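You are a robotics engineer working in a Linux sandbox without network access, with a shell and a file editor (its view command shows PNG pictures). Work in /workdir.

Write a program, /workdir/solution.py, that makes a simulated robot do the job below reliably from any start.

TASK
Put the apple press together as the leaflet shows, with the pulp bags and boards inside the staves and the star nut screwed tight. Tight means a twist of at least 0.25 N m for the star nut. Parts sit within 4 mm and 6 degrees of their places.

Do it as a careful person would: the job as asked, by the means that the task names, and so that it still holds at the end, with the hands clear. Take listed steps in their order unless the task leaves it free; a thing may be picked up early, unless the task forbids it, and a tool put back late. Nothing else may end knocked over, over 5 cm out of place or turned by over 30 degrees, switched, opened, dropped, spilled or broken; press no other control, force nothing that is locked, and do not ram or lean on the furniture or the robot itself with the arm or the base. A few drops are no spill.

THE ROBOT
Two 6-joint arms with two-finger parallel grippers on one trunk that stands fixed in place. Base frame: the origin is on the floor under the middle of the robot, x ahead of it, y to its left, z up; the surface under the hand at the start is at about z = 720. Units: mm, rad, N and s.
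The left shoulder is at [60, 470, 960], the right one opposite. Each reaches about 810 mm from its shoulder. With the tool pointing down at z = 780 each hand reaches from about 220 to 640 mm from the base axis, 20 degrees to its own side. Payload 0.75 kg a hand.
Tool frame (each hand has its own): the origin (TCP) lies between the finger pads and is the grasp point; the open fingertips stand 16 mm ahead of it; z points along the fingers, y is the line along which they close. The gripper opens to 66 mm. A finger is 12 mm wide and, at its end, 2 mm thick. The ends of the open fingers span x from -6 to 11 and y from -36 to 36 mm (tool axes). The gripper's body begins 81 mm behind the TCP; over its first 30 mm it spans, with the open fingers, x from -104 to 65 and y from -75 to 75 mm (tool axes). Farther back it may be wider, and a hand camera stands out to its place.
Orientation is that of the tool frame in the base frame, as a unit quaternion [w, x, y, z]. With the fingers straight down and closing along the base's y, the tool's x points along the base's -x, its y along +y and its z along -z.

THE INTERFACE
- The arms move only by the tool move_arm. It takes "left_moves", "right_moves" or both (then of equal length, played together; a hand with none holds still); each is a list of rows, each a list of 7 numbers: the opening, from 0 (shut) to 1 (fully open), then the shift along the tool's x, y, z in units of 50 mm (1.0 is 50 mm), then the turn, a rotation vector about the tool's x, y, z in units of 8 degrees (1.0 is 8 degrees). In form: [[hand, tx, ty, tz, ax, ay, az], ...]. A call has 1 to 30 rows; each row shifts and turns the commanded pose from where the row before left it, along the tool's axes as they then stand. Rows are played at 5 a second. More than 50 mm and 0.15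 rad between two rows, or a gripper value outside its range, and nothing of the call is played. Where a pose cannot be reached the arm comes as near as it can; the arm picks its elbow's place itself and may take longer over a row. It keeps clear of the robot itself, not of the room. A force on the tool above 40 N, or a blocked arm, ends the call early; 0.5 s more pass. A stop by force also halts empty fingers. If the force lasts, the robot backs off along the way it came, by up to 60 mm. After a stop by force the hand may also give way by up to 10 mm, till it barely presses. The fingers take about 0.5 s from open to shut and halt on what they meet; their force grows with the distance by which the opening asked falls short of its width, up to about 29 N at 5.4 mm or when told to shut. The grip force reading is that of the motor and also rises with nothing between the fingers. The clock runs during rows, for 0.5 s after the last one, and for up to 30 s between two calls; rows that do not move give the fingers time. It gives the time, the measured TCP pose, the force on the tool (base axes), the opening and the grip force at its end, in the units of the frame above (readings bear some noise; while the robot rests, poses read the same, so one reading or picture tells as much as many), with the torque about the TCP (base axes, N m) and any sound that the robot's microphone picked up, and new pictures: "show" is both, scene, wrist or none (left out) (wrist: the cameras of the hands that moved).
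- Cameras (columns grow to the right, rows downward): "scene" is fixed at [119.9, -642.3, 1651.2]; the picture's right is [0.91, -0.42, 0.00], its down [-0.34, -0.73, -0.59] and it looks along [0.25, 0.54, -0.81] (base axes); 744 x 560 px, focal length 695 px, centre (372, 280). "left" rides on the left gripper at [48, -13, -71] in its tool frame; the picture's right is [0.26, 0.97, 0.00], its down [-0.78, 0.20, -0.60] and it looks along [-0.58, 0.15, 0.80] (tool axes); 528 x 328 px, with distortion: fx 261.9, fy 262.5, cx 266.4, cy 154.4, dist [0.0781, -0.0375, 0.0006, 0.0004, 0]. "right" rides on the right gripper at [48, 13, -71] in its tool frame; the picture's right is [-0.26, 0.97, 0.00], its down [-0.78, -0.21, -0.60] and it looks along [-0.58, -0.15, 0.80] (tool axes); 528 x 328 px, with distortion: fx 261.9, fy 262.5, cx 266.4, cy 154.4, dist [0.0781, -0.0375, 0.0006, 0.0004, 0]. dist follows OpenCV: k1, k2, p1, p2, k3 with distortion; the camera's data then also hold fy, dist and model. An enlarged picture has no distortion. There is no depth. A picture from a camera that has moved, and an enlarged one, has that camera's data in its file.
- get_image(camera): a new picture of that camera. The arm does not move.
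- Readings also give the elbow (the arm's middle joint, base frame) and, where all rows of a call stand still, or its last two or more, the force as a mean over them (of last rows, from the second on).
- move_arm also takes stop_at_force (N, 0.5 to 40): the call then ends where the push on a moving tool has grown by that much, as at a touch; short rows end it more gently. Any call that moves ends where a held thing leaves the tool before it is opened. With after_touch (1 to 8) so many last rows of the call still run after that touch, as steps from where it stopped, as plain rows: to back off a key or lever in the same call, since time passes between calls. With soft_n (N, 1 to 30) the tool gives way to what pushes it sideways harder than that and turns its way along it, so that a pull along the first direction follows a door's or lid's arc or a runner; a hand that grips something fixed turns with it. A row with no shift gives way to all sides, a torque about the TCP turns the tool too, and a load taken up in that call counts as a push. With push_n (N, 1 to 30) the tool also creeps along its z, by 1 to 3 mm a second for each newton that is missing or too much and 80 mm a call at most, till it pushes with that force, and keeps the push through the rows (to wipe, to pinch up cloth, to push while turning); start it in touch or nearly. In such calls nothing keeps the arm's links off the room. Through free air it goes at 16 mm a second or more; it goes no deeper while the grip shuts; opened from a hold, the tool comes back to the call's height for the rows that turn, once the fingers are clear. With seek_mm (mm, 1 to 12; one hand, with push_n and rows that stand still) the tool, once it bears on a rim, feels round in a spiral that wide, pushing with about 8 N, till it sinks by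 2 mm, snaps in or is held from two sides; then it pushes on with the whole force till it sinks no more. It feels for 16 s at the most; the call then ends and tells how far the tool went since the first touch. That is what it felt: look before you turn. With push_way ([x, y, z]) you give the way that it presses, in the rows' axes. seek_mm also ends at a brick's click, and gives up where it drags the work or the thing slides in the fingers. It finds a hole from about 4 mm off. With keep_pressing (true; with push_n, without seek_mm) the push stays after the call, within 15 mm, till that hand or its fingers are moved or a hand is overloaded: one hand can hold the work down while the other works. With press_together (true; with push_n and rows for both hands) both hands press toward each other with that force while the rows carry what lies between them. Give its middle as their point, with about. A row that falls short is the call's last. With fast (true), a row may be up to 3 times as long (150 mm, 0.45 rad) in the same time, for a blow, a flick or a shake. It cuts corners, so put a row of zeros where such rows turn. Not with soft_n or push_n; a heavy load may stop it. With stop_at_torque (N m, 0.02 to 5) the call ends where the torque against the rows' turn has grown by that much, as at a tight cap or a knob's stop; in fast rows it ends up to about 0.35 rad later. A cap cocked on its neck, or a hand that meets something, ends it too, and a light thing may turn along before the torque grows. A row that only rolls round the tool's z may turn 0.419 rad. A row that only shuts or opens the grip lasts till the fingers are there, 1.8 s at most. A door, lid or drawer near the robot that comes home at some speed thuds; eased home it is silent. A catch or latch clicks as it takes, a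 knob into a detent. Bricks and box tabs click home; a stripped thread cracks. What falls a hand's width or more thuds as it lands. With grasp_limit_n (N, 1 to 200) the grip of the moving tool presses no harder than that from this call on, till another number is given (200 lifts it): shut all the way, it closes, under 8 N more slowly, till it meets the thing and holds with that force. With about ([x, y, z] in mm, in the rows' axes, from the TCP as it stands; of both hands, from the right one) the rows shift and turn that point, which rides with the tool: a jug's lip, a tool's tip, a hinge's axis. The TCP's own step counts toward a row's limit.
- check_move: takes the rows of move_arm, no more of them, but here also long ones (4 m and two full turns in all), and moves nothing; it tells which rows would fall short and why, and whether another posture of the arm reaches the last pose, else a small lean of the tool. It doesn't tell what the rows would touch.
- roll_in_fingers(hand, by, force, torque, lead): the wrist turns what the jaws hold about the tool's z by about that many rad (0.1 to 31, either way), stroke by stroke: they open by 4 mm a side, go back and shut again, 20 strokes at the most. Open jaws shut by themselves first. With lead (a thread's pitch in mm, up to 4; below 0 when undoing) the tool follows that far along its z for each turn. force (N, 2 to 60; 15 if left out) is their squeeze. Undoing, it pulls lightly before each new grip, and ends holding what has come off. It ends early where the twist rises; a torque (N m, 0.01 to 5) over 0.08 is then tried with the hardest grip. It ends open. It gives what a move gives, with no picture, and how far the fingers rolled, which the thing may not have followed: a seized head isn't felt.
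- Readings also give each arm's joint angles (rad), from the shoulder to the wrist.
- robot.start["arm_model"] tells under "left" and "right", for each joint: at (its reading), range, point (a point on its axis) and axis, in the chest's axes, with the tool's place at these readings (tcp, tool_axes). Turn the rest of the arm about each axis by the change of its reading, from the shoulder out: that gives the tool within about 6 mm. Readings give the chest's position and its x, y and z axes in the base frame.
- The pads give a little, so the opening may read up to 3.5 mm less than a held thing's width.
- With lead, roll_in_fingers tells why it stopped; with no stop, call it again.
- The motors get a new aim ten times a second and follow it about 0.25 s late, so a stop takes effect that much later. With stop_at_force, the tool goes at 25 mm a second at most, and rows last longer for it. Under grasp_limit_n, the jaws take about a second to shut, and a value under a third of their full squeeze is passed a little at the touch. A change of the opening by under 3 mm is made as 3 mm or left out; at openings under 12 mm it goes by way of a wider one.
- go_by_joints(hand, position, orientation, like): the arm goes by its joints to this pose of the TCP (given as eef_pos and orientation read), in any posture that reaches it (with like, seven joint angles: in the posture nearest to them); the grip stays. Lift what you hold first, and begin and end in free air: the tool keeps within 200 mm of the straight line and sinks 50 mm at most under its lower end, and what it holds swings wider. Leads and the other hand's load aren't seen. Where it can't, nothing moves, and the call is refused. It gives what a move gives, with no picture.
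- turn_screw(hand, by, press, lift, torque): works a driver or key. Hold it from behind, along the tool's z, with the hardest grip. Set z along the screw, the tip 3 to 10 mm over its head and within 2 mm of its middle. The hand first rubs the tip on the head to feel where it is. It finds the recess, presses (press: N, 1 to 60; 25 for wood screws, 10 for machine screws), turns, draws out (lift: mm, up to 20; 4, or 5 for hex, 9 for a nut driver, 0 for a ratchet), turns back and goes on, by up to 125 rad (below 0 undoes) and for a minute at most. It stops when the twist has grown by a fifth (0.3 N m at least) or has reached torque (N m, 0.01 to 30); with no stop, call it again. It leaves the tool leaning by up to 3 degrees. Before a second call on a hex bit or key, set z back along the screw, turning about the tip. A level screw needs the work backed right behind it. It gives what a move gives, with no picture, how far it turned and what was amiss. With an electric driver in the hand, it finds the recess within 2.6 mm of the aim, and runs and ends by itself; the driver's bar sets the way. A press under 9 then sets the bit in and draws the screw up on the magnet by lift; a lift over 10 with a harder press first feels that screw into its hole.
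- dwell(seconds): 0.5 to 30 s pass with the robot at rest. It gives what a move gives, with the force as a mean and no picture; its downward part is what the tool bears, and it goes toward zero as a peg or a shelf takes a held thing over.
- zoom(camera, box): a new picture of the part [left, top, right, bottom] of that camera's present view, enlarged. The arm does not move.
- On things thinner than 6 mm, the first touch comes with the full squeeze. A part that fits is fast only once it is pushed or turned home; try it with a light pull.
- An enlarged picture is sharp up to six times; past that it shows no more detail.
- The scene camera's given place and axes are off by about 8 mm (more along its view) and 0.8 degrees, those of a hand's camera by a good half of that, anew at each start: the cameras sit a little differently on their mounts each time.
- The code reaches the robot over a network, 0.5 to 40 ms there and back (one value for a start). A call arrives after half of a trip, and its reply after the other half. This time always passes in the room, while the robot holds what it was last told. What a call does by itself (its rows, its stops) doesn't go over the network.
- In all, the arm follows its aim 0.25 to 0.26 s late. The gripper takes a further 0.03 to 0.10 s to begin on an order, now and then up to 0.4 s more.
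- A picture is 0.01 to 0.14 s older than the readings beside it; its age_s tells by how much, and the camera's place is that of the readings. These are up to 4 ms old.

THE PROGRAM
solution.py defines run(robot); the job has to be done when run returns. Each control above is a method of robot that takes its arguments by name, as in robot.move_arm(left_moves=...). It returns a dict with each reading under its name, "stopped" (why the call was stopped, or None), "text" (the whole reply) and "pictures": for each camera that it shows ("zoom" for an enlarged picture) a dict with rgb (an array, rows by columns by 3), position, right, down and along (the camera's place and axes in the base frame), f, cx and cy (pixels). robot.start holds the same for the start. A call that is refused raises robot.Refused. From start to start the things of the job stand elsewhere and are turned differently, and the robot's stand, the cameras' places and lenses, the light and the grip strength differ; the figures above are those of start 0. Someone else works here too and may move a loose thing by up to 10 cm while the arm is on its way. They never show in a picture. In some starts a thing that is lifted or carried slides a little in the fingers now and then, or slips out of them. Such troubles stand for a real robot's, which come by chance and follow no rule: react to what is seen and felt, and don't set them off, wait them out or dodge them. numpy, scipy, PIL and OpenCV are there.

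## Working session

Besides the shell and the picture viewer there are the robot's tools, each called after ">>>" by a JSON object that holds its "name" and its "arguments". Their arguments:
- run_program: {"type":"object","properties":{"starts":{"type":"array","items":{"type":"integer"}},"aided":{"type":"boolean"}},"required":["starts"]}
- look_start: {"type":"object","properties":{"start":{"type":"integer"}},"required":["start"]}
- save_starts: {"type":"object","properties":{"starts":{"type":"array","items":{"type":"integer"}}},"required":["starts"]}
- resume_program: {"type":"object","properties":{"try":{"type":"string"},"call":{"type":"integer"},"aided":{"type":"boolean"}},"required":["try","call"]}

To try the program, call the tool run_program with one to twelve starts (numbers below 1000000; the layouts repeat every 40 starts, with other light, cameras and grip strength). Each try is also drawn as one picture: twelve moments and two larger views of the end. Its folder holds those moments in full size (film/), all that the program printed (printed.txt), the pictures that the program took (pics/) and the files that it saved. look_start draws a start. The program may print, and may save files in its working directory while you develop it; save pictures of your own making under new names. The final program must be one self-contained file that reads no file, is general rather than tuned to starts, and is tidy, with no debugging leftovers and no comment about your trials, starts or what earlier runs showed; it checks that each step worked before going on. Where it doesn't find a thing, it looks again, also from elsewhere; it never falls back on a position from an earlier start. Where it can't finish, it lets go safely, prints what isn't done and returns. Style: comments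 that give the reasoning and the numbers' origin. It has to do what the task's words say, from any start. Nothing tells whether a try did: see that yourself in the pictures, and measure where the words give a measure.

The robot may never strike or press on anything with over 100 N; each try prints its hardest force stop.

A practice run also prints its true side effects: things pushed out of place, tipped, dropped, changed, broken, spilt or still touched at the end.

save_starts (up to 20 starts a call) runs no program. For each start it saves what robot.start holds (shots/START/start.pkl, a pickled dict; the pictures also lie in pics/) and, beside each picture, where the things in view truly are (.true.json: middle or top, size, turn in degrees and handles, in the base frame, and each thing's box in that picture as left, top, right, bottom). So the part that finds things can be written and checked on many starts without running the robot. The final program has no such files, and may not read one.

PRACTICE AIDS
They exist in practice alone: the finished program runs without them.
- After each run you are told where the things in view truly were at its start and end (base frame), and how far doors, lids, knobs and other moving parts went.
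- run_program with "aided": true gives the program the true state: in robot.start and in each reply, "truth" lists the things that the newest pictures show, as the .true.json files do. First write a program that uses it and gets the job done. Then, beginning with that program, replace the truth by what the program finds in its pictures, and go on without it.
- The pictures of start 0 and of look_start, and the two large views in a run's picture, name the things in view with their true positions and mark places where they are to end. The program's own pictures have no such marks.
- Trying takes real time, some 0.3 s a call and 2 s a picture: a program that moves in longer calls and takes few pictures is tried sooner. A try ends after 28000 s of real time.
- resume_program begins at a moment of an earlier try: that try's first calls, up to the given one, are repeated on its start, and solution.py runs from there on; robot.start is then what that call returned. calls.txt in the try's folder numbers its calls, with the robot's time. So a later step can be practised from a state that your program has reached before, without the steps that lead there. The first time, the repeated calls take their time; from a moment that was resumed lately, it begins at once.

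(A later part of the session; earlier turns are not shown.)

```bash
cd /workdir; cat src/p70_grasps.py; cat src/p74_plans.py
```

```text
# ------------------------------------------------------------------ grasps

PAD = np.array([3.0, 0.0, 10.0])    # the middle of the finger pads, in the tool's axes
BACK = 42.0                         # mm that the open hand comes in and draws off along its fingers


class Grasps:
    """The ways to pinch a kind of thing, and the turns after which the thing is the same as before.

    Each of `holds` is a line (point between the pads, closing direction, width, cost) and a tilt (degrees) by which
    the hand, coming from above and either way round, leans about that line.  The thing is the same after each turn
    by `period` degrees and, if it is `reversible`, upside down.
    """

    def __init__(self, kind, holds, period, reversible=False):
        self.period = rad(period)
        ends = [np.eye(4)] + [shift(z=2 * kind.mesh.middle[2]) @ turn(Y, math.pi)] * reversible
        self.symmetries = np.array([turn(Z, rad(a)) @ end for end in ends for a in range(0, 360, period)])
        body, rows = Placed([(s, np.eye(4)) for s in kind.solids]), []
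        for (point, closing, width, cost), tilt in holds:
            ahead = rot(closing * rad(tilt)) @ -Z
            for y in (closing, -closing):
                R = np.c_[np.cross(y, ahead), y, ahead]
                G = pose(point - R @ PAD, R)
                if Placed(hand_solids(G, width)[2:]).gap(body, 6) >= 6:
                    rows.append((G, width, cost))
        self.poses, self.widths, self.costs = (np.array(column) for column in zip(*rows))

    @cached_property
    def attitudes(self):
        """All the ways in which the thing can be turned, about 20 degrees apart."""
        k = np.arange(200)
        height = 1 - (k + 0.5) / 100
        spiral = np.c_[np.sqrt(1 - height[:, None] ** 2) * np.c_[np.cos(2.4 * k), np.sin(2.4 * k)], height]
        ups = []
        for up in np.r_[[Z, -Z, Y, -Y], spiral]:
            if all((self.symmetries[:, :3, :3] @ up @ other).max() < math.cos(rad(14)) for other in ups):
                ups.append(up)
        return [turn(Z, rad(degrees)) @ turn(Y, -math.acos(z)) @ turn(Z, -math.atan2(y, x))
                for x, y, z in ups for degrees in range(0, 360, 18)]

    def only(self, G, width):
        """The same thing with this one grasp."""
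        single = copy.copy(self)
        single.poses, single.widths, single.costs = G[None], np.array([width]), np.zeros(1)
        return single


def half_round_lines(r, flat, z, cost=0.0):
    """From flat to round face.  The spindle stands at the flat's middle, so the finger has to go in beside it."""
    lines = []
    for x in (0, 11, -11, 16, -16, 21, -21):
        top = math.sqrt(r * r - max(abs(x) - 3, 0) ** 2)
        lines.append(((x, (top + flat) / 2, z), Y, top - flat, cost + abs(x) / 20))
    return lines


def slanting_lines(r, flat, z):
    """Along a radius, askew to the flat face.  They hold less well, but the hand can lean in other directions."""
    lines = []
    for degrees in (12, -12, 22, -22, 32, -32):
        closing, near = rot(Z * rad(degrees)) @ Y, flat / math.cos(rad(degrees)) - 5 * abs(math.tan(rad(degrees)))
        lines.append((closing * (r + near) / 2 + Z * z, closing, r - near, 1.5 + abs(degrees) / 8))
    return lines


TILTS = range(-80, 81, 8)
STAVE_TOP = STAVE_LENGTH - 8
# The lines off a stave's axis keep the fingertips off the table where it lies.  Those at its middle get it
# out of a corner.
STAVE_ENDS = [((0, 0, STAVE_TOP), X, 10, 0), ((0, 0, STAVE_TOP), Y, 22, 0.8),
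              ((4, 0, STAVE_TOP), Y, 22, 1.6), ((-4, 0, STAVE_TOP), Y, 22, 1.6)]
STAVE_MIDDLES = [line for side in (1, -1) for line in (((0, 7 * side, 72), X, 10, 3), ((4 * side, 0, 72), Y, 22, 3))]
GRASPS = {
    STAVE: Grasps(STAVE, [*product(STAVE_ENDS, TILTS), *product(STAVE_MIDDLES, (-90, -70, -50, 50, 70, 90))],
                  180, True),
    BAG: Grasps(BAG, product(half_round_lines(50, 9, 76) + slanting_lines(50, 9, 76), TILTS), 360, True),
    BOARD: Grasps(BOARD, product(half_round_lines(52, 8, 10.5) + half_round_lines(52, 8, 12.5, 0.7)
                                 + slanting_lines(52, 8, 10.5), TILTS), 360, True),
    BLOCK: Grasps(BLOCK, product([((0, 0, 21), X, 56, 0)], TILTS), 15, True),
    WASHER: Grasps(WASHER, product([((0, 0, 8.5), X, 42, 0)], TILTS), 15, True),
    # The last line is for a nut that lies on its star.
    NUT: Grasps(NUT, [*product([((0, 0, 22), Y, 49, 0), ((0, 0, 22), X, 56, 0.6)], range(-176, 181, 8)),
                      *product([((0, 0, 17), Y, 49, 1)], range(104, 257, 8))], 60),
    HOOP: Grasps(HOOP, product([((66, 0, 35), X, 7, 0)], TILTS), 180)}


def strain(q, tools):
    """What speaks against postures: a leaning hand, and joints near their ends or the arm near its full stretch."""
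    tilt = np.arccos(np.clip(-tools[..., 2, 2], -1, 1))
    room = np.minimum(q - Q_LOW, Q_HIGH - q)
    cost = 0.5 * tilt ** 2 + (np.maximum(0, 1 - room / [0.2, 0.2, 0.4, 0.4, 0.3, 0.3]) ** 2).sum(-1)
    return np.where(reachable(q, 0.03) & (tilt < rad(88)), cost, np.inf)


class Berth:
    """A pose at which a thing is taken or left, and what each grasp of each arm would cost there.

    `way` are the shifts (base axes) that lead the held thing from there into free air; a berth in mid-air has none.
    `room` is how far each open finger stands off the thing, `toll` is what speaks against the berth itself, and
    the hand has to be able to turn the thing there by the angle `stroke`, clockwise.
    """

    def __init__(self, cell, thing, T, way, room, toll=0.0, seat=None, stroke=0.0):
        self.cell, self.thing, self.T, self.room, self.toll, self.seat = cell, thing, T, room, toll, seat
        self.way, self.grasps, self.known, self.stroke = [pose(w) for w in way], GRASPS[thing.kind], {}, stroke
        self.landmark, self.shunned = cell.pan.T, None

    def survey(self, arm, grasps):
        """Postures and their strain for every symmetry and grasp, heedless of obstacles, and each grasp's least."""
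        if (arm, grasps) not in self.known:
            tools = (self.T @ grasps.symmetries)[:, None] @ grasps.poses
            turned = [self.T @ turn(Z, -a) @ inv(self.T) @ tools for a in np.arange(self.stroke, 0.01, -rad(20))]
            tools = np.array([w @ tools for w in self.way[::-1]] + [tools @ shift(z=-BACK), tools] + turned[::-1]
                             + [t @ shift(z=-BACK) for t in turned[:1]])
            q = arm.joints_for(tools)
            steady = np.abs(np.diff(q, axis=0)).max((0, 3)) < 1.0
            cost = strain(q, tools)
            cost = np.where(steady, (cost[len(self.way) + 1] + cost.max(0)) / 2, np.inf)
            self.known[arm, grasps] = q, cost, cost.min(0)
        return self.known[arm, grasps]

    @cached_property
    def obstacles(self):
        return self.cell.obstacles(None, but=[self.thing])

    def least(self, arm, grasps):
        """For each grasp, what it costs at the very least, as far as that has been worked out."""
        return self.survey(arm, grasps)[2]

    def cost(self, arm, grasps, k):
        """What grasp k costs with the obstacles in mind, and the symmetry to use."""
        if (arm, grasps, k) not in self.known:
            q, strains, least = self.survey(arm, grasps)
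            width, best = grasps.widths[k], (np.inf, 0)
            for s in np.argsort(strains[:, k]):
                if strains[s, k] >= best[0]:
                    break
                fingers, rest = 6.0, 8.0        # clearances that are enough; much less is only a last resort
                for n, posture in list(enumerate(q[:, s, k]))[::-1]:
                    solids = arm.solids(posture, min(width + 2 * self.room * (n >= len(self.way)), FULL_OPENING))
                    fingers = Placed(solids[:2]).gap(self.obstacles, fingers)
                    rest = Placed(solids[2:]).gap(self.obstacles, rest) if fingers > 0 else 0
                    if rest < 5 or (self.shunned and Placed(solids).gap(self.shunned, 40) < 40):
                        break
                else:
                    cramped = 1.5 * (1 - fingers / 6) ** 2 + 3 * max(0, 1 - fingers) + (8 - rest)
                    best = min(best, (strains[s, k] + cramped, s))
            self.known[arm, grasps, k], least[k] = best, best[0]
        return self.known[arm, grasps, k]


class Offer(Berth):
    """A thing at T as one arm, in the posture q, holds it out to the other."""

    def __init__(self, cell, thing, T, giver, q):
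        super().__init__(cell, thing, T, [], 8.5)
        self.giver, self.shunned = giver, Placed(giver.solids(q, FULL_OPENING))

    def least(self, arm, grasps):
        return super().least(arm, grasps) + (np.inf if arm is self.giver else 0)


class Held:
    """Stands in for a berth where the thing is in a hand already, or where any grasp will do."""

    def __init__(self, thing, grasps):
        self.thing, self.grasps, self.T, self.toll = thing, grasps, thing.T, 0.0

    def least(self, arm, grasps):
        return np.full(len(grasps.poses), 0 if self.thing.holder in (arm, None) else np.inf)

    def cost(self, arm, grasps, k):
        return 0.0, 0


class Transfer:
    """The cheapest way, if it costs less than `bound`, for an arm to bring a thing from a source to a target."""

    def __init__(self, arms, pairs, bound=np.inf):
        self.cost = np.inf
        options = []
        for source, target in pairs:
            for arm in arms:
                tolls = source.grasps.costs + source.toll + target.toll
                least = tolls + source.least(arm, source.grasps) + target.least(arm, source.grasps)
                options += [(least[k], tolls[k], k, arm, source, target) for k in np.flatnonzero(least < bound)]
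        for least, toll, k, arm, source, target in sorted(options, key=lambda o: o[0]):
            if least >= self.cost:
                break
            grasps = source.grasps
            there, end = target.cost(arm, grasps, k)
            here, start = source.cost(arm, grasps, k) if there < np.inf else (0, 0)
            if here + there + toll < min(self.cost, bound):
                self.cost, self.width = here + there + toll, grasps.widths[k]
                self.arm, self.source, self.target = arm, source, target
                self.symmetry, self.grasp = grasps.symmetries[start], grasps.poses[k]
                self.goal = target.T @ grasps.symmetries[end]

    def chosen(self):
        """Turn the thing's axes so that `grasp` is the tool's pose in them, and `goal` theirs at the end."""
        self.source.thing.relabel(self.symmetry)
        return self

    def __bool__(self):
        return bool(self.cost < np.inf)


# ------------------------------------------------------------------- plans

class Seat:
    """A part's place in the press, given in the pan's axes.

    The part begins to enter it `mouth` mm higher up and has to be `within` so many mm of its line by then.
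    Each of `ways` is (cost, points in the seat's axes from just over the mouth out into free air), and each
    of `strokes` is (cost, angle by which the part is turned there before it is let go).
    """

    def __init__(self, kind, local, mouth, within, room, ways, strokes=((0, 0),)):
        self.kind, self.local, self.mouth, self.within, self.room = kind, local, mouth, within, room
        self.ways, self.strokes = ways, strokes


def on_spindle(kind, z):
    mouth = SPINDLE_TOP - z
    return Seat(kind, shift(z=z), mouth, 0.9, 5, [(0, [(0, 0, mouth + 4.5), (0, 0, mouth + 32)]),
                                                  (0.4, [(0, 0, mouth + 4.5), (0, 0, mouth + 16)])])


def beside_spindle(z):
    """Ways for a half-round part: in from outside or, where the arm is too short for that, along its flat face."""
    return [(toll, [(0, 0, z), (0, 1, z + 18), (x, y, z + 21)]) for x, y, toll in ((0, 25, 0), (25, 7, 1), (-25, 7, 1))]


# A stave that came straight down could catch on the board, 4 mm beside it.  So it comes in low: from outside
# or, where the arm is too short for that, from the side on which there is no stave yet.
STAVE_WAYS = [(toll + extra, [(0, 0, 23), (2, 0, high - 2), (x, y, high)])
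              for high, extra in ((55, 0), (36, 0.3)) for x, y, toll in ((22, 0, 0), (9, 22, 0.2), (9, -22, 0.2))]
BAG_SEATS = [Seat(BAG, turn(Z, a) @ shift(z=FLOOR), 18.5, 1.3, 3, beside_spindle(24)) for a in (0, math.pi)]
BOARD_SEATS = [Seat(BOARD, turn(Z, a) @ shift(z=115), 0, 1.3, 3, beside_spindle(6)) for a in (0, math.pi)]
STAVE_SEATS = [Seat(STAVE, turn(Z, rad(30 * k)) @ shift(POCKET_RADIUS, 0, FLOOR), 18.5, 0.9, 3, STAVE_WAYS)
               for k in range(12)]
HOOP_SEAT = Seat(HOOP, shift(z=132), 18, 0.9, 4, [(0, [(0, 0, 22), (0, 0, 68)])])
BLOCK_SEAT, WASHER_SEAT = on_spindle(BLOCK, 131), on_spindle(WASHER, 159.5)
# The nut is first set on the spindle's top.  It is turned by whole sixths, so that the grip is the same each time.
STROKES = [(0, rad(120)), (0.8, rad(60))]
NUT_SEAT = Seat(NUT, shift(z=SPINDLE_TOP - 1), 0, 0.9, 8.5, [(0, [(0, 0, 5.5), (0, 0, 30)])], STROKES)
# The leaflet's steps 2 to 9.  Within a step the order is free.
STEPS = [BAG_SEATS, BOARD_SEATS, STAVE_SEATS[:6], STAVE_SEATS[6:], [HOOP_SEAT], [BLOCK_SEAT], [WASHER_SEAT], [NUT_SEAT]]
LIFT = [(0, 0, 20), (0, 0, 45)]     # the way up from where a thing is taken
DETOUR = 2.0        # what it costs to put a thing down on the way and take it anew


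def toppled(thing):
    return thing.kind is BAG and 45 < lean(thing.T) < 135 and not thing.holder


class Planner(Survey):
    """Choosing the order of the parts, and for each the arm, the grasp and any stop on the way."""

    def __init__(self, robot):
        super().__init__(robot)
        self.later = {}         # the seats for the present kind of part that are still to come, and their berths

    def loose(self, kind):
        return [t for t in self.all_of(kind) if t.seat is None]

    def stand_in(self, kind, T):
        part = copy.copy(self.probe)
        part.kind, part.local = kind, T
        return part

    def open_seats(self, seats):
        return [seat for seat in seats if all(thing.seat is not seat for thing in self.things)]

    def source(self, thing):
        """The fingers open well clear of a thing, unless it is in the pan or something else is too close for that."""
        if thing.holder:
            return Held(thing, GRASPS[thing.kind].only(inv(thing.local), thing.holder.width + 1))
        for room in (8.5, 5, 3)[2 * int(np.linalg.norm((thing.middle - self.pan.T[:3, 3])[:2]) < 80):]:
            berth = Berth(self, thing, thing.T, LIFT, room)
            if self.taking(berth) < 2 * DETOUR:
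                break
        return berth

    def taking(self, source):
        return Transfer(self.arms, [(source, Held(source.thing, source.grasps))]).cost

    def ration(self, sources):
        """Put a toll on those of some like parts that later seats will need.

        Many a seat is within reach of one arm only, and so is many a part.
        """
        costs = np.array([[min(Transfer(self.arms, [(source, b) for b in berths], 3 * DETOUR).cost, 3 * DETOUR)
                           for berths in self.later.values()] for source in sources])
        without = [np.delete(costs, k, 0) for k in range(len(sources))]
        tolls = [rest[linear_sum_assignment(rest)].sum() for rest in without]
        for source, toll in zip(sources, tolls):
            source.toll = toll - min(tolls)

    def berths(self, seat, thing):
        T = self.pan.T @ seat.local
        berths = [Berth(self, thing, T, np.array(way) @ T[:3, :3].T, seat.room, toll + extra, seat, stroke)
                  for toll, way in seat.ways for extra, stroke in seat.strokes]
        return [b for b in berths if Placed(thing.solids(b.way[-1] @ T)).gap(b.obstacles, 8) >= 8]

    def order(self, kind):
        """The open seats for a kind, with their berths, in an order in which no part is in the way of a later one.

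        It is found backwards: with all of them filled, the part that is easiest to take out goes in last.
        """
        steps = [self.open_seats(step) for step in STEPS if step[0].kind is kind]
        things, order = list(self.things), {}
        parts = {seat: self.stand_in(kind, self.pan.T @ seat.local) for step in steps for seat in step}

        def cost(seat):
            return Transfer(self.arms, [(Held(parts[seat], GRASPS[kind]), berth) for berth in berths[seat]]).cost

        for step in steps[::-1]:
            for _ in step:
                self.things = things + list(parts.values())
                berths = {seat: self.berths(seat, parts[seat]) for seat in step if seat in parts}
                last = min(berths, key=cost)
                order = {last: berths[last], **order}
                del parts[last]
        self.things = things
        return order

    def neighbours(self, thing):
        """All that stands out from the table and the work boards, but for this thing."""
        return Placed([s for t in self.things if t is not thing and not t.holder
                       for s in t.solids()[t.kind in (MAT, TRAY):]] + [(STAND, np.eye(4))])

    def stations(self, thing, rests, count):
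        """Up to so many berths, drawn at random round the pan, at which a thing can be left in one of these poses."""
        others = self.neighbours(thing)
        for _ in range(30 * count):
            rest = rests[self.random.integers(len(rests))]
            x, y = self.random.normal((self.pan.T[0, 3] - 60, self.pan.T[1, 3] / 2), (100, 190))
            place = shift(x, y) @ turn(Z, self.random.uniform(-math.pi, math.pi))
            level = self.level_under(thing.kind, place, rest)
            gap = Placed(thing.solids(shift(z=level) @ place @ rest)).gap(others, 45) if level else 0
            # A toppled bag needs room round it to be stood up.
            roomy = all(math.dist(bag.middle[:2], (x, y)) > 200 for bag in filter(toppled, self.things))
            if gap > 12 and count and roomy:
                count -= 1
                yield Berth(self, thing, shift(z=level) @ place @ rest, [(0, 0, 6), (0, 0, 36)], 6, (45 - gap) / 60)

    def meetings(self, thing):
        """Berths in mid-air, drawn at random, at which one hand could hold a stave or the hoop out to the other.

        A lying stave can only be taken nearly square to its length, which does not suit every pocket.
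        A narrow table has no room for the hoop where both arms reach it.
        """
        others, mesh = self.neighbours(thing), thing.kind.mesh
        angles = ((90, 90, 0), (25, 20, 40)) if thing.kind is STAVE else (0, (90, 0, 0))
        for _ in range(900):
            x, y, z = self.random.uniform((260, -150, 50), (520, 150, 260))
            slant, slope, roll = np.radians(self.random.normal(*angles))
            T = shift(x, y, TABLE + z) @ turn(Z, slant) @ turn(Y, slope) @ turn(Z, roll) @ shift(*-mesh.middle)
            if Placed(thing.solids(T)).gap(others, 30) >= 30:
                # Were it to fall, it had better fall only a little way, and onto the bare table.
                below = Placed(thing.solids(shift(z=25 - z) @ T)).gap(others, 30)
                edge = max(self.off_table(apply(T, mesh.corners)).max() + 30, 0)
                yield Berth(self, thing, T, [], 8.5, z / 200 + (30 - max(below, 0) + edge) / 25)

    def park(self, source, rests):
        """A transfer to any station, in the first of these poses for which there is one."""
        for rest in rests:
            transfer = Transfer(self.arms, [(source, station) for station in self.stations(source.thing, [rest], 80)])
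            if transfer:
                return transfer.chosen()
        raise Stuck(f"no way was found to move a {source.thing.kind.name}")

    def plan(self, seat, things, detour=DETOUR, whim=0.0):
        """The first transfer on the cheapest way of one of these things to a seat, directly or by a station.

        Random tolls of up to `whim` keep a choice that has failed from being made over and over.
        """
        part = things[0] if len(things) == 1 else self.stand_in(seat.kind, np.eye(4))     # all others stay obstacles
        sources, targets = [self.source(thing) for thing in things], self.berths(seat, part)
        if len(sources) > 1:
            self.ration(sources)
        elif part.holder and part.kind in (STAVE, HOOP):
            sources.append(Offer(self, part, part.T, part.holder, part.holder.q))
        for source in sources:
            source.toll += self.random.uniform(0, whim, len(source.grasps.costs))
        for target in targets:
            target.toll += self.random.uniform(0, whim)
        best = Transfer(self.arms, [(s, t) for s in sources for t in targets])
        if best.cost < detour + 0.5:
            return best.chosen()
        total, rests, easiest = best.cost, [rest for rest, _ in seat.kind.rests], min(sources, key=self.taking)
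        least = self.taking(easiest) + detour
        # A stave is laid on its face or its edge, whichever suits the next grasp; all else stays upright.
        stations = self.stations(part, rests if seat.kind is STAVE else rests[:1], 900)
        meetings = self.meetings(part) if seat.kind in (STAVE, HOOP) else []
        for stops in (meetings, stations) if seat.kind is STAVE else (stations, meetings):
            for n, stop in enumerate(stops):
                if total <= least or (n >= 200 and total < np.inf):
                    break
                first = Transfer(self.arms, [(s, stop) for s in sources], total - detour)
                if first:
                    if not stop.way:
                        stop = Offer(self, part, stop.T, first.arm, first.arm.joints_for(first.goal @ first.grasp))
                    second = Transfer(self.arms, [(stop, t) for t in targets], total - detour - first.cost)
                    if second:
                        best, total = first, first.cost + second.cost + detour
        # If one stop will not do, the thing is moved anyhow, and upright if it can be: from there it may.
        return best.chosen() if best else self.park(easiest, rests)
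```

```bash
cd /workdir; cat src/p50_arm.py; cat src/p60_cell.py
```

```text
# -------------------------------------------------------------------- arms

COUNT = 2 * math.pi / 4096      # the joints' readings come in these steps
# How far the links may truly stand from the readings: for good (rad), by their weight (rad per N m),
# changing as the arm moves (rad), and all together (mm).  These make up the "some millimetres and
# 2 to 6 degrees" of the robot's description.
OFFSET_DOUBT = np.radians([1.2, 1.0, 1.0, 3.0, 2.2, 3.0])
SAG_DOUBT = np.radians([0, 0.03, 0.04, 0.35, 0.25, 0])
PLAY_DOUBT = np.array([0.7, 0.8, 0.9, 1.5, 1.5, 1.5]) * 1e-3
BASE_DOUBT = np.array([3.5, 3.5, 3.0])
# How far a joint stops short of its command (rad), measured by moving each way in free air: friction,
# the friction that comes with the load (per N m), and the give under the load (per N m).
FRICTION = np.array([2.0, 4.0, 8.0, 4.0, 4.0, 2.0]) * 1e-3
LOAD_FRICTION = np.array([0, 1.25, 0, 0, 0, 0]) * 1e-3
DROOP = np.array([0, 2.5, 1.8, 9.0, 9.0, 0]) * 1e-3
ROW_MM, ROW_RAD = 50.0, rad(8)      # the units of a row


class Interrupted(Exception):
    """A move of this arm was ended early by the robot."""

    def __init__(self, arm, why):
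        super().__init__(why)
        self.arm = arm


def read_joints(reply, name):
    return np.round(np.delete(reply[name + "_joint angles"], 2) / COUNT) * COUNT


def eased(length):
    """Fractions of a way of `length` full rows, one for each row, starting and ending slowly."""
    n = 1
    while True:
        k = np.arange(n)
        steps = np.minimum(1, np.minimum((k + 1) / 2.5, (n - k) / 3.5))
        if steps.sum() >= length:
            return np.cumsum(steps) / steps.sum()
        n += 1


class Arm:
    """One arm: where it truly is, and how to bring it to a true pose in spite of its soft joints."""

    def __init__(self, robot, belief, name, both):
        self.robot, self.belief, self.name, self.both = robot, belief, name, both
        self.sign = 1 if name == "right" else -1
        self.errors = np.zeros(27)          # offset, sag, play and rounding of each joint; shift of the whole arm
        self.doubt = np.r_[OFFSET_DOUBT, SAG_DOUBT, PLAY_DOUBT, [0.3 * COUNT] * 6, BASE_DOUBT]
        self.block = belief.join(self, self.doubt)
        self.reading = self.aim = self.goal = read_joints(robot.start, name)
        self.command = forward(self.sign, self.aim)
        self.width, self.opening = robot.start[name + "_width"], FULL_OPENING
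        self.reply, self.cached = robot.start, None
        self.load, self.gripped = None, 0.0     # what it holds, and the opening read on taking that
        self.way = np.zeros(6)              # -1 to 1: which way each joint last went
        self.trim = np.zeros((2, 6))        # what the lag was lately seen to be beyond the above, each way
        self.camera = Camera(belief, name, robot.start["pictures"][name], self)

    # Where it is.

    def correct(self, d):
        self.errors = self.errors + d
        self.cached = None

    def bend(self, q):
        """True joint angles less their readings, near the posture q."""
        offset, sag, play = self.errors[:18].reshape(3, 6)
        return offset + sag * weight_torques(self.sign, q) + play

    def frames_at(self, q):
        return [shift(*self.errors[24:]) @ F for F in link_frames(self.sign, q)]

    def tool_at(self, q):
        return shift(*self.errors[24:]) @ forward(self.sign, q)

    def joints_for(self, T):
        return inverse(self.sign, shift(*-self.errors[24:]) @ T)

    def state(self):
        if self.cached is None:
            q = self.reading + self.bend(self.reading) + self.errors[18:24]
            self.cached = q, self.tool_at(q)
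        return self.cached

    @property
    def q(self):
        return self.state()[0]

    @property
    def tool(self):
        return self.state()[1]

    T = tool        # as the carrier of a thing

    def twist(self):
        """How the tool's motion about the base origin depends on the errors."""
        J = joint_twists(self.sign, self.q)
        A = np.zeros((6, len(self.belief.P)))
        A[:, self.block] = np.hstack([J, J * weight_torques(self.sign, self.reading), J, J, np.eye(6, 3)])
        return A

    def arrive(self, reading):
        """Take new joint readings; what was learnt of play and rounding fades with the way gone."""
        travel = np.abs(reading - self.reading)
        keep = np.r_[np.ones(12), np.exp(-(travel + 0.1 * travel.sum()) / 0.5), [travel.sum() < 1e-9] * 6, 1, 1, 1]
        self.belief.fade(self.block, keep, self.doubt)
        self.errors = self.errors * keep
        self.reading, self.cached = reading, None

    def solids(self, q=None, opening=None):
        return arm_solids(self.frames_at(self.q if q is None else q), self.width if opening is None else opening)

    def with_load(self, q):
        """The solids of the arm in the posture q, and of what it holds."""
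        return self.solids(q) + (self.load.solids(self.tool_at(q) @ self.load.local) if self.load else [])

    # How it is moved.

    def lag(self, q, way):
        load = weight_torques(self.sign, q)
        usual = way * (FRICTION + LOAD_FRICTION * np.abs(load)) - DROOP * load
        return usual + self.trim[0] * (1 - way) / 2 + self.trim[1] * (1 + way) / 2

    def take(self, reply):
        """Both arms are read from each reply, as one that is left at rest creeps by some millimetres."""
        self.reply = reply
        for arm in self.both:
            arm.width = reply[arm.name + "_width"]
            arm.arrive(read_joints(reply, arm.name))

    def anchor(self):
        """Rows count from the commanded pose, which no reading tells; go_by_joints sets it outright."""
        self.way = np.zeros(6)
        self.trim -= self.trim.mean(0)      # what both ways share is the command's drift, which ends here
        self.aim = self.reading + self.lag(self.reading, self.way)
        T = self.command = forward(self.sign, self.aim)
        x, y, z, w = Rotation.from_matrix(T[:3, :3]).as_quat().tolist()
        self.take(self.robot.go_by_joints(hand=self.name, position=T[:3, 3].tolist(), orientation=[w, x, y, z],
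                                          like=np.insert(self.aim, 2, 0).tolist()))
        self.goal = self.reading

    def rows_to(self, aim):
        """Rows that take the command to these joint angles.  They count to three decimals only."""
        mm, deg = apart(self.command, forward(self.sign, aim))
        if mm > 48 or deg > 8.3:
            return self.rows_to((self.aim + aim) / 2) + self.rows_to(aim)
        step = inv(self.command) @ forward(self.sign, aim)
        row = np.round(np.r_[step[:3, 3] / ROW_MM, rotvec(step) / ROW_RAD], 3)
        self.aim, self.command = aim, moved(self.command, row * np.repeat([ROW_MM, ROW_RAD], 3))
        return [[self.opening / FULL_OPENING] + row.tolist()]

    def rows_through(self, path):
        """Rows for true joint angles, one set a row; each command leads by the joint's expected lag."""
        rows = []
        for q in path:
            goal = q - self.bend(q)
            self.way = np.clip(self.way + (goal - self.goal) / 1e-3, -1, 1)
            self.goal = goal
            rows += self.rows_to(goal + self.lag(goal, self.way))
        return rows

    def send(self, rows, **options):
        for k in range(0, len(rows), 30):
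            self.take(self.robot.move_arm(**{self.name + "_moves": rows[k:k + 30]}, **options))
            if self.reply["stopped"]:
                why = self.reply["stopped"]
                self.anchor()
                raise Interrupted(self, why)

    def follow(self, path, gain=0.5, **options):
        """Go through true joint angles.  That share (`gain`) of the lag left over is allowed for from then on."""
        gone = np.ptp([self.goal + self.bend(self.goal)] + list(path), axis=0) > 4e-3
        self.send(self.rows_through(path), **options)
        miss = np.clip(self.goal - self.reading, -0.012, 0.012) * gone
        for side, way in zip(self.trim, (-1, 1)):
            side += gain * miss * np.where(self.way * way > 0, 1, 0.3)

    def leg(self, q0, q1, speed=1.0):
        """Joint angles, a row apart, straight from q0 to q1."""
        frames = forward(self.sign, np.linspace(q0, q1, 7))
        steps = np.array([apart(a, b) for a, b in zip(frames, frames[1:])]).max(0) * 6
        length = max(steps[0] / 44, steps[1] / 7.8, np.abs(q1 - q0).max() / 0.16)
        return list(q0 + eased(length / speed)[:, None] * (q1 - q0))

    def through(self, postures):
        return [q for a, b in zip(postures, postures[1:]) for q in self.leg(a, b, 0.8 if self.load else 1.0)]

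    def line(self, A, B, speed=1.0):
        """Joint angles, a row apart, that take the tool straight from pose A to pose B."""
        mm, deg = apart(A, B)
        d = difference(B, A)
        return list(self.joints_for(np.array([nudged(A, d * s) for s in eased(max(mm / 44, deg / 7.8) / speed)])))

    def glide(self, *poses, speed=0.5, **options):
        """Take the tool straight through these poses."""
        poses = [self.tool_at(self.goal + self.bend(self.goal))] + list(poses)
        self.follow([q for A, B in zip(poses, poses[1:]) for q in self.line(A, B, speed)], **options)

    def home_in(self, T, onward):
        """Come to pose T once more, every joint from the side that leads on to the pose `onward`.

        A joint that turns back stands still for a while and then slips, so all first draw back together.
        """
        q = self.joints_for(T)
        ahead = self.joints_for(onward) - q
        back = np.where(ahead < 0, 1, -1) * np.maximum(np.abs(ahead) * 8 / apart(T, onward)[0], 5e-3)
        self.follow([q + share * back for share in (1, 1, 0.55, 0.2, 0, 0)])

    def nudge(self, *shifts, **options):
        """Shift the command by each of these from where it is now (base axes).  In touch, its lead is a push."""
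        T = forward(self.sign, self.aim)
        self.send([row for s in shifts for row in self.rows_to(inverse(self.sign, pose(s) @ T))], **options)
        self.goal = self.reading

    @property
    def lead(self):
        """How far (mm) the command lies below the one that would hold the tool where it is in free air."""
        free = self.reading + self.lag(self.reading, self.way)
        return forward(self.sign, free)[2, 3] - forward(self.sign, self.aim)[2, 3]

    def set_opening(self, mm):
        self.opening = min(mm, FULL_OPENING)
        self.send(self.rows_to(self.aim))

    def pinch(self, width):
        """Shut the fingers.  Returns whether they hold something that wide (they give, so it reads a little less)."""
        self.opening = 0
        self.send(self.rows_to(self.aim) * 3)
        return -5 < self.width - width < 3

    @property
    def torque(self):
        """N m about the vertical against a clockwise turn of the tool, with the joints' friction."""
        return self.reply[self.name + "_wrist_torque"][2]

    @property
    def dropped(self):
        return self.load is not None and self.width < self.gripped - 5


# ------------------------------------------------------------ the work cell

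class Stuck(Exception):
    """A step could not be done; the text says which."""


TABLE_TOP = Solid(box(-400, 1400, -1200, 1200, TABLE - 100, TABLE))
STAND = Solid(box(-400, 163, -620, 620, 0, 835))            # what the arms are bolted to
# Till the things are found, all the room that they and the leaflet could fill is kept out of.
UNEXPLORED = [Solid(box(200, 1400, -800, 800, TABLE, TABLE + SPINDLE_TOP + 15)),
              Solid(box(580, 1400, -500, 500, TABLE, TABLE + 330))]
# Loose things may be moved unseen, and there is clutter.  None of it is higher than this.
HEADROOM = TABLE + 110
HOME = np.array([0.0, -0.65, 2.1, 0.0, 1.45, 0.0])           # drawn in over the stand, out of the other arm's way


def reachable(q, margin=0.0):
    return ((q > Q_LOW + margin) & (q < Q_HIGH - margin)).all(-1)


def effort(q0, q1):
    """About the seconds that a move between two postures takes."""
    return (np.abs(q1 - q0) * [2.5, 2.5, 2.0, 1.3, 1.3, 1.3]).max(-1)


class Cell:
    """The robot and what it believes to be around it: looking, and moving without touching anything."""

    def __init__(self, robot):
        self.robot, self.belief, self.arms = robot, Belief(), []
        self.arms += [Arm(robot, self.belief, name, self.arms) for name in ("left", "right")]
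        self.scene = Camera(self.belief, "scene", robot.start["pictures"]["scene"])
        self.cameras = [self.scene] + [arm.camera for arm in self.arms]
        self.things, self.unexplored = [], UNEXPLORED
        self.random = np.random.default_rng(0)

    def other(self, arm):
        return self.arms[arm is self.arms[0]]

    def add(self, kind, T, doubt):
        self.things.append(Thing(self.belief, kind, T, doubt))
        return self.things[-1]

    def all_of(self, kind):
        return [t for t in self.things if t.kind is kind]

    # Moving.

    def obstacles(self, arm, but=()):
        """All that this arm and its load must not touch; with no arm, all that is not the robot's or in its hands."""
        pairs = [(s, np.eye(4)) for s in [TABLE_TOP, STAND] + self.unexplored]
        pairs += [s for thing in self.things if thing not in but and thing.holder is None for s in thing.solids()]
        return Placed(pairs + (self.other(arm).with_load(self.other(arm).q) if arm else []))

    def route(self, arm, q0, q1, margin=18.0):
        """Postures that lead from q0 to q1 by straight, free legs: the quickest of some detours, or None."""
        obstacles = self.obstacles(arm)
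        ends = [Placed(arm.with_load(q)) for q in (q0, q1)]
        gaps = [end.gap(obstacles, margin) for end in ends]

        def free(a, b):
            n = int(effort(a, b) / 0.07) + 1
            for k in sorted(range(1, n + 1), key=lambda k: -(k & -k)):       # coarse to fine
                q = a + (b - a) * k / n
                solids = Placed(arm.with_load(q))
                # Where an end lies low, or closer to something than the margin, the way may too, near that end.
                height = min(end.low[:, 2].min() - 8 + 0.7 * np.linalg.norm((solids.low - end.low)[0, :2])
                             for end in ends)
                need = min([margin] + [g - 1.5 + 25 * effort(q, end) for g, end in zip(gaps, (q0, q1))])
                if solids.low[:, 2].min() < min(height, HEADROOM) or solids.gap(obstacles, margin) < need:
                    return False
            return True

        def exits(q):
            """The hand raised, or drawn back along its fingers."""
            T = arm.tool_at(q)
            out = arm.joints_for(np.array([S for h in (50, 110) for S in (shift(z=h) @ T, T @ shift(z=-h))]))
            return [e for e in out if reachable(e) and effort(e, q) < 1.5] + [q + h * lift for h in (0.1, 0.25, 0.5)]

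        def toll(way):
            """A load is carried low, so that it would not fall far."""
            height = arm.tool_at(np.array(way))[:, 2, 3].max() if arm.load else 0
            return sum(effort(a, b) + 0.5 for a, b in zip(way, way[1:])) + height / 60

        lift = np.array([0, -1, 0, 0, 0, 0])
        pairs = [(a, b) for a in exits(q0) for b in exits(q1)]
        ways = [[]] + [[(q0 + q1) / 2 + h * lift] for h in (0.1, 0.2, 0.35, 0.5)] + [[a, b] for a, b in pairs]
        for k in range(300):
            a, b = pairs[k % len(pairs)]
            size = self.random.uniform(0.3, 1.3) * np.array([0.3, 0.25, 0.3, 0.4, 0.4, 0.4])
            via = a + (b - a) * self.random.uniform() + size * (self.random.normal(size=6) + 0.8 * lift)
            ways.append([[via], [via, b], [a, via], [a, via, b]][k % 4])
        ways = [[q0] + way + [q1] for way in ways if all(reachable(q) for q in way)]
        for way in sorted(ways, key=toll):
            if all(free(a, b) for a, b in zip(way, way[1:])):
                return way
        return None

    def go(self, arm, q):
        """Go to a posture; the other arm draws back first if it is in the way."""
        way, other = self.route(arm, arm.q, q), self.other(arm)
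        if way is None and other.load is None and effort(other.q, HOME) > 0.2:
            other.follow(other.through(self.route(other, other.q, HOME) or []))
            way = self.route(arm, arm.q, q)
        way = way or self.route(arm, arm.q, q, 8.0)
        if way is None:
            raise Stuck(f"the {arm.name} arm finds no free way")
        arm.follow(arm.through(way))

    # Looking.

    def robot_solids(self):
        solids = self.arms[0].solids() + self.arms[1].solids() + [(STAND, np.eye(4))]
        return solids + [(LIMBS[0], a.frames_at(a.q)[0]) for a in self.arms]

    def bodies(self, but=()):
        return [(t.kind.mesh, t.T) for t in self.things if t not in but and t.kind is not MAT]

    def picture(self, camera, points=None, border=12.0):
        """A new picture, enlarged (six times at most) to these points and `border` mm round them."""
        low, high = np.zeros(2), camera.size.astype(float)
        if points is not None:
            seen = apply(inv(camera.T), points)
            seen = seen[seen[:, 2] > 20]
            if len(seen):
                uv = seen[:, :2] / seen[:, 2:] * camera.f + camera.centre
                pad = border * camera.f / np.median(seen[:, 2])
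                low, high = np.clip(uv.min(0) - pad, 0, high), np.clip(uv.max(0) + pad, 0, high)
        size = camera.size * np.clip(((high - low) / camera.size).max(), 1 / 6, 1)
        corner = np.clip((low + high - size) / 2, 0, camera.size - size)
        reply = self.robot.zoom(camera=camera.name, box=np.round(np.r_[corner, corner + size]).astype(int).tolist())
        return Picture(camera, reply["pictures"]["zoom"], self.robot_solids())

    def look_from(self, arm, q):
        """Go to a viewpoint, and get the fingers out of the picture."""
        self.go(arm, q)
        if arm.width < 50 and not arm.load:
            arm.set_opening(FULL_OPENING)

    def fit(self, thing, pictures):
        return Fit(thing, pictures, self.bodies(but=[thing]))

    def in_sight(self, T, camera, points, bodies):
        """The share of the points that this camera would see from pose T."""
        view = inv(T)
        seen = apply(view, points)
        uv = seen[:, :2] / np.maximum(seen[:, 2:], 1) * camera.f + camera.centre
        inside = (seen[:, 2] > 40) & ((uv > 12) & (uv < camera.size - 12)).all(1)
        return np.mean(inside & ~hidden(seen, [(body, view @ at) for body, at in bodies]))

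    def viewpoint(self, arm, points, distance, elevation=(35, 88), cost=None, share=0.8, but=(), avoid=None,
                  screens=None):
        """A free posture whose camera sees the points from within these distances (mm) and elevations (deg)."""
        n, camera = 1500, arm.camera
        azimuth, up = self.random.uniform(-math.pi, math.pi, n), np.radians(self.random.uniform(*elevation, n))
        along = -np.c_[np.cos(up) * np.cos(azimuth), np.cos(up) * np.sin(azimuth), np.sin(up)]
        right = np.cross(along, self.random.normal(size=(n, 3)))
        right /= np.linalg.norm(right, axis=1, keepdims=True)
        T = np.tile(np.eye(4), (n, 1, 1))
        T[:, :3, :3] = np.stack([right, np.cross(along, right), along], 2)
        T[:, :3, 3] = np.mean(points, 0) - along * self.random.uniform(*distance, (n, 1))
        # The fingers stand in the picture's lower part, so the points are put above its middle.
        T = T @ turn(X, rad(-6 if arm.width > 50 else -21))
        q = arm.joints_for(T @ inv(camera.mount))
        T, q = T[reachable(q, 0.1)], q[reachable(q, 0.1)]
        costs = effort(arm.q, q) + (cost(T, q) if cost else 0)
        obstacles = self.obstacles(arm)
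        bodies = self.bodies(but) + (screens or self.other(arm).solids()) + [(STAND, np.eye(4))]
        for k in np.argsort(costs)[:150]:
            solids = Placed(arm.with_load(q[k]))
            if (solids.low[:, 2].min() > HEADROOM and solids.gap(obstacles, 25) >= 25
                    and (avoid is None or solids.gap(avoid, 45) >= 45)
                    and self.in_sight(T[k], camera, points, bodies + solids.pairs[:2]) >= share):
                return q[k]
        return None
```

```bash
cd /workdir; cat dev/lg.sh dev/d.py dev/mk.sh dev/t_res.py dev/t_drop.py; dev/lg.sh 073_start24 140 215 | cut -c1-220 | head -120
```

```text
#!/bin/bash
# dev/lg.sh RUN FROM TO [all]
awk -v a=$2 -v b=$3 '$1+0>=a && $1+0<=b && $1 ~ /^[0-9]+$/' /workdir/runs/$1/log.txt | { if [ -z "$4" ]; then grep -vE "  fit|bring|sink|CHECKP"; else cat; fi; } | sed -E 's/ +/ /g; s/\[ /[/g; s/^ ([0-9]+) [0-9]+ /\1 /' | cut -c1-190
import glob,pickle,time,sys
for f in sorted(glob.glob('/workdir/src/p*.py')): exec(compile(open(f).read(),f,'exec'))
from PIL import Image
np.set_printoptions(precision=2,suppress=True,linewidth=200)
def show(ims,cols=2,out='/tmp/v.png'):
    h=max(i.shape[0] for i in ims); w=max(i.shape[1] for i in ims); M=np.zeros((h*((len(ims)+cols-1)//cols),w*cols,3),np.uint8)
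    for k,i in enumerate(ims): M[k//cols*h:k//cols*h+i.shape[0],k%cols*w:k%cols*w+i.shape[1]]=i
    Image.fromarray(M).save(out)
def draw(p,items,scale=1,col=(0,255,0),im=None,occl=True):
    if im is None: im=cv2.resize(p.rgb,None,fx=scale,fy=scale,interpolation=cv2.INTER_AREA if scale<1 else cv2.INTER_CUBIC)
    for k,(m,T) in enumerate(items):
        for u in Outline(p,m,T,(items[:k]+items[k+1:]+p.robot_solids) if occl else []).uv:
            cv2.circle(im,tuple(int(round(x*16)) for x in (u+.5)*scale-.5),10,col,-1,cv2.LINE_AA,4)
    return im
def label(im,t): cv2.putText(im,str(t),(4,16),0,.5,(0,0,0),3); cv2.putText(im,str(t),(4,16),0,.5,(255,255,255),1); return im
class R0: pass
def load(n,run='013'):
    D=pickle.load(open(f'/workdir/runs/{run}_start{n}/rec.pkl','rb')); r=R0(); r.start=D['start']; return Cell(r),D
def goto(c,d):
    for a,q,w in zip(c.arms,d['q'],d['w']): a.arrive(q); a.width=w
    return Picture(dict(scene=c.scene,left=c.arms[0].camera,right=c.arms[1].camera)[d['cam']],d['data'],c.robot_solids())
def truepan(D): tp=[t for t in D['truth'] if 'pan' in t['name']][0]; return shift(*tp['centre'][:2],720)@turn(Z,rad(tp['yaw']))@shift(0,11)
STARTS=[0,1,2,4,6,7,13,15,17]
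def truerack(D):
    S=[t for t in D['truth'] if 'stave' in t['name']]; c=np.array([t['centre'][:2] for t in S]); return shift(*(c.min(0)+c.max(0))/2,729)@turn(Z,rad(S[0]['yaw']+90))
def calibrated(n):
    c,D=load(n); P=truepan(D); K=truerack(D)
    pan=c.add(PAN,P,spread((.4,.4,.3),(.03,.03,.4))); rack=c.add(RACK,K,spread((1,1,.3),(.03,.03,.5)))
    for it in range(2):
        pics=[]
        for d in D['rec']:
            p=goto(c,d); p.tag=d['tag']
            for th in (pan,rack)[:it+1]:
                f=c.fit(th,[p])
                if f.score>0.4 and f.amount>40: f.accept()
            pics.append(p.freeze())
        if it==0:
            for o in c.arms+[a.camera for a in c.arms]+[c.scene]: c.belief.restart(o.block,np.diag(o.doubt**2))
            pan.put(P,spread((.4,.4,.3),(.03,.03,.4)))
    for p in pics: p.maps={}
    return c,D,pics
import json
def shot_truth(n):
    allt={}
    for cam in('scene','left','right'):
        for t in json.load(open(f'/workdir/shots/{n}/pics/000_{cam}.true.json'))['things']: allt[(t['name'],tuple(t['centre']))]=t
    return dict(truth=list(allt.values()))
def blank(n):
    r=R0(); r.start=pickle.load(open(f'/workdir/shots/{n}/start.pkl','rb')); c=Cell(r); c.unexplored=[]; return c
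def closeups():
    A=pickle.load(open('/workdir/runs/009_start0/cal.pkl','rb')); r=R0(); r.start=A['start']; c=Cell(r); P=shift(453,-40,720)@turn(Z,rad(-90)); out={}
    def go(d):
        for a in c.arms: a.arrive(read_joints(d['read'],a.name)); a.width=d['read'][a.name+'_width']
        return Picture(c.arms[d['side']=='right'].camera,d['pic'],c.robot_solids())
    pan=c.add(PAN,P,spread((.4,.4,.3),(.03,.03,.4)))
    for it in range(2):
        for d in A['D']:
            if d['what']=='pan':
                f=c.fit(pan,[go(d)])
                if f.score>.4: f.accept()
        if it==0:
            for o in c.arms+[a.camera for a in c.arms]: c.belief.restart(o.block,np.diag(o.doubt**2))
    for d in A['D']: out.setdefault(d['what'],[]).append(go(d).freeze())
    return c,out
def loadck(path):
    exec(open('/workdir/dev/harness.py').read().split('def overlay')[0],globals())
    global ROB
    ROB=R0(); return restore(path)
def centre(t): return t.middle
def loadjob(p):
    c=loadck('/workdir/runs/'+p); c.__class__=Job
    if c.bare.shape!=TILES.shape[:2]: c.bare=np.pad(c.bare,[(2,4),(0,0)]); c.map_under([t for t in c.things if t.kind in GRASPS and t.kind is not STAVE])
    if p<'066':
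        m=c.all_of(MAT)[0]; T=c.square_patch()[1]
        if np.linalg.norm((T-m.T)[:2,3])>20: m.local=T
    return c
def planview(c,extra=[],out='/tmp/v.png',ret=False):
    im=np.full((640,1300,3),255,np.uint8); px=lambda p:np.int32(np.c_[620-p[:,1],800-p[:,0]])
    for t in TILES[c.bare>0]: u=px(t[None])[0]; im[max(u[1]-5,0):u[1]+5,u[0]-5:u[0]+5]=(200,215,255)
    for pairs,col in [(t.solids(),(0,0,0)) for t in c.things]+extra:
        for s,T in pairs: cv2.polylines(im,[cv2.convexHull(px(apply(T,s.corners)))],True,col,1)
    if ret: return im
    Image.fromarray(im).save(out)
#!/bin/bash
# dev/mk.sh 'checkpoint glob' UPTO [tail]
echo "CK='/workdir/runs/$1'; UPTO=$2" > /tmp/ck.py
cd /workdir && python dev/build.py dev/harness.py dev/h_job.py /tmp/ck.py dev/t_res.py $3
# resume: the checkpoint is chosen by matching the robot's readings
import glob
def pick(robot,pattern):
    for f in sorted(glob.glob(pattern),reverse=True):
        c=restore(f)
        if all(np.abs(a.reading-read_joints(robot.start,a.name)).max()<.01 for a in c.arms): log('restored',f); return adopt(c)
    c=adopt(restore(sorted(glob.glob(pattern))[-1])); log('readings differ')
    for a in c.arms: a.take(robot.start); a.anchor()
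    return c
def run(robot):
    r=begin(robot); c=pick(robot,CK)
    try:
        for kind in dict.fromkeys(step[0].kind for step in STEPS[:UPTO]): c.put_in(kind)
    except Exception: log(traceback.format_exc()); print('FAILED',traceback.format_exc().splitlines()[-1])
    print('calls',r.n,'real',round(time.time()-T0),'cpu',round(time.process_time()),'seated',sum(t.seat is not None for t in c.things))
# practice only: let parts fall during the carry, to exercise the recovery
class Enough(Exception): pass
D=dict(on=False,kind=None,park=False)
_go=Cell.go
def _dropgo(s,arm,q):
    way=arm.load and D['on'] and arm.load.kind is D['kind'] and s.route(arm,arm.q,q)
    if not way: return _go(s,arm,q)
    qs=arm.through(way); k=min(int(len(qs)*RNG.uniform(.2,.9)),len(qs)-3)
    arm.follow(qs[:k]); D['on']=False; th=arm.load; log('TESTDROP',th.kind.name,th.middle,k,'of',len(qs))
    D.update(falling=1,job=s); arm.opening=min(arm.gripped+8,66); arm.take(ROB.move_arm(**{arm.name+'_moves':arm.rows_through(qs[k:k+2])})); D['falling']=0
    arm.opening=0; arm.take(ROB.move_arm(**{arm.name+'_moves':arm.rows_to(arm.aim)*3})); arm.anchor()
    raise Interrupted(arm,'test drop')
Cell.go=_dropgo
_dl=Hands.deliver
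def _parkdl(s,t,*a):
    if D['park'] and t.target.seat and not D['on']: raise Enough()
    if D['park'] and t.target.seat: s.approach(t.arm,t.target.way[-1]@t.goal@t.grasp); raise Enough()
    return _dl(s,t,*a)
Hands.deliver=_parkdl
_fa2=Job.find_again
def _ckfa(s,th):
    try: _fa2(s,th)
    finally: checkpoint(s,'found '+th.kind.name)
Job.find_again=_ckfa
def work(c):
    for arm in c.arms: arm.anchor()
    c.survey(); early=RNG.uniform()<EARLY; log('MODE','early' if early else 'late'); res=[]
    for kind in dict.fromkeys(step[0].kind for step in STEPS):
        if early and kind is STAVE: D['park']=True; continue
        c.later=c.order(kind)
        for seat in list(c.later):
            if ROB.n>CAP: print(res); return
            del c.later[seat]; n0=ROB.n; D.update(kind=kind,on=kind is not STAVE and (early or kind not in (BAG,BOARD))); test=D['on']
            try: c.fill(seat); r='ok'
            except Enough:
                r='ok'
                for th in c.held(): c.attempt(c.set_down,th)
            except Stuck as e:
                r='FAIL '+str(e); log(traceback.format_exc()); checkpoint(c,'failed'); D.update(on=False,park=True); early=True
                for th in c.held(): c.attempt(c.set_down,th)
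            if test or r!='ok': res.append(f'{kind.name} {n0}-{ROB.n} {r}'); log('RESULT',res[-1])
            if r!='ok' and kind is STAVE: break
    print(res)
    if not D['park']: c.tighten()
def run(robot):
    global RNG
    RNG=np.random.default_rng(int(abs(sum(robot.start['left_eef_pos'])*10))+SEED)
    c=Job(begin(robot)); finish(c,lambda:work(c))
EARLY,CAP,SEED=.6,1150,0
145 identify 1.51 bag
145 examine True bag at [271.61 -144.48 742.25] -> [271.33 -145.62 741.74] up [0.3 -0.95 0. ]
145 FOUND bag [271.33 -145.62 741.74] lean 89.83
145 plan bag6 right [250.78 -419.15 771.46] -> bag6 [426.08 -39.78 750.02] cost 8.00 tilt 16 w 39.28 way [-24.47 4.83 45.03]
160 let go of nothing, width 0.00
162 LOST bag [250.22 -420.03 771.62] 
168 identify 1.32 bag
168 examine True bag at [250.22 -420.03 771.62] -> [249.53 -421.37 772.2 ] up [0. 0.01 1. ]
168 FOUND bag [249.53 -421.37 772.2 ] lean 0.64
168 plan bag6 right [249.53 -421.37 772.2 ] -> bag6 [426.38 -38.82 750.02] cost 8.29 tilt 16 w 39.28 way [-24.48 4.81 45.03]
182 let go of nothing, width 0.00
184 LOST bag [250.11 -422.3 772.25] 
190 identify 1.21 bag
190 examine True bag at [250.11 -422.3 772.25] -> [247.46 -422.35 770.84] up [0.03 0. 1. ]
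190 FOUND bag [247.46 -422.35 770.84] lean 1.94
190 plan bag6 right [247.46 -422.35 770.84] -> station [452.87 -532.82 720. ] cost 5.54 tilt 40 w 41.00 way [0. 0. 36.]
198 STOP move_arm stopped in row 7 (right hand): the force on the tool passed its limit at 40 N (the readings are from after the stop); the commanded pose is now the measured one
199 let go of nothing, width 55.80
201 plan bag6 right [249.04 -420.96 772.79] -> station [402.99 -547.49 720. ] cost 5.27 tilt 8 w 41.00 way [0. 0. 36.]
207 LOST bag [249.04 -420.96 772.79] 
213 identify 1.35 bag
213 examine True bag at [249.04 -420.96 772.79] -> [227.36 -411.92 766.2 ] up [0.23 -0.45 0.86]
213 FOUND bag [227.36 -411.92 766.2 ] lean 30.65
213 plan bag6 right [227.36 -411.92 766.2 ] -> station [416.65 -578.48 720. ] cost 1.64 tilt 64 w 41.00 way [0. 0. 36.]
```

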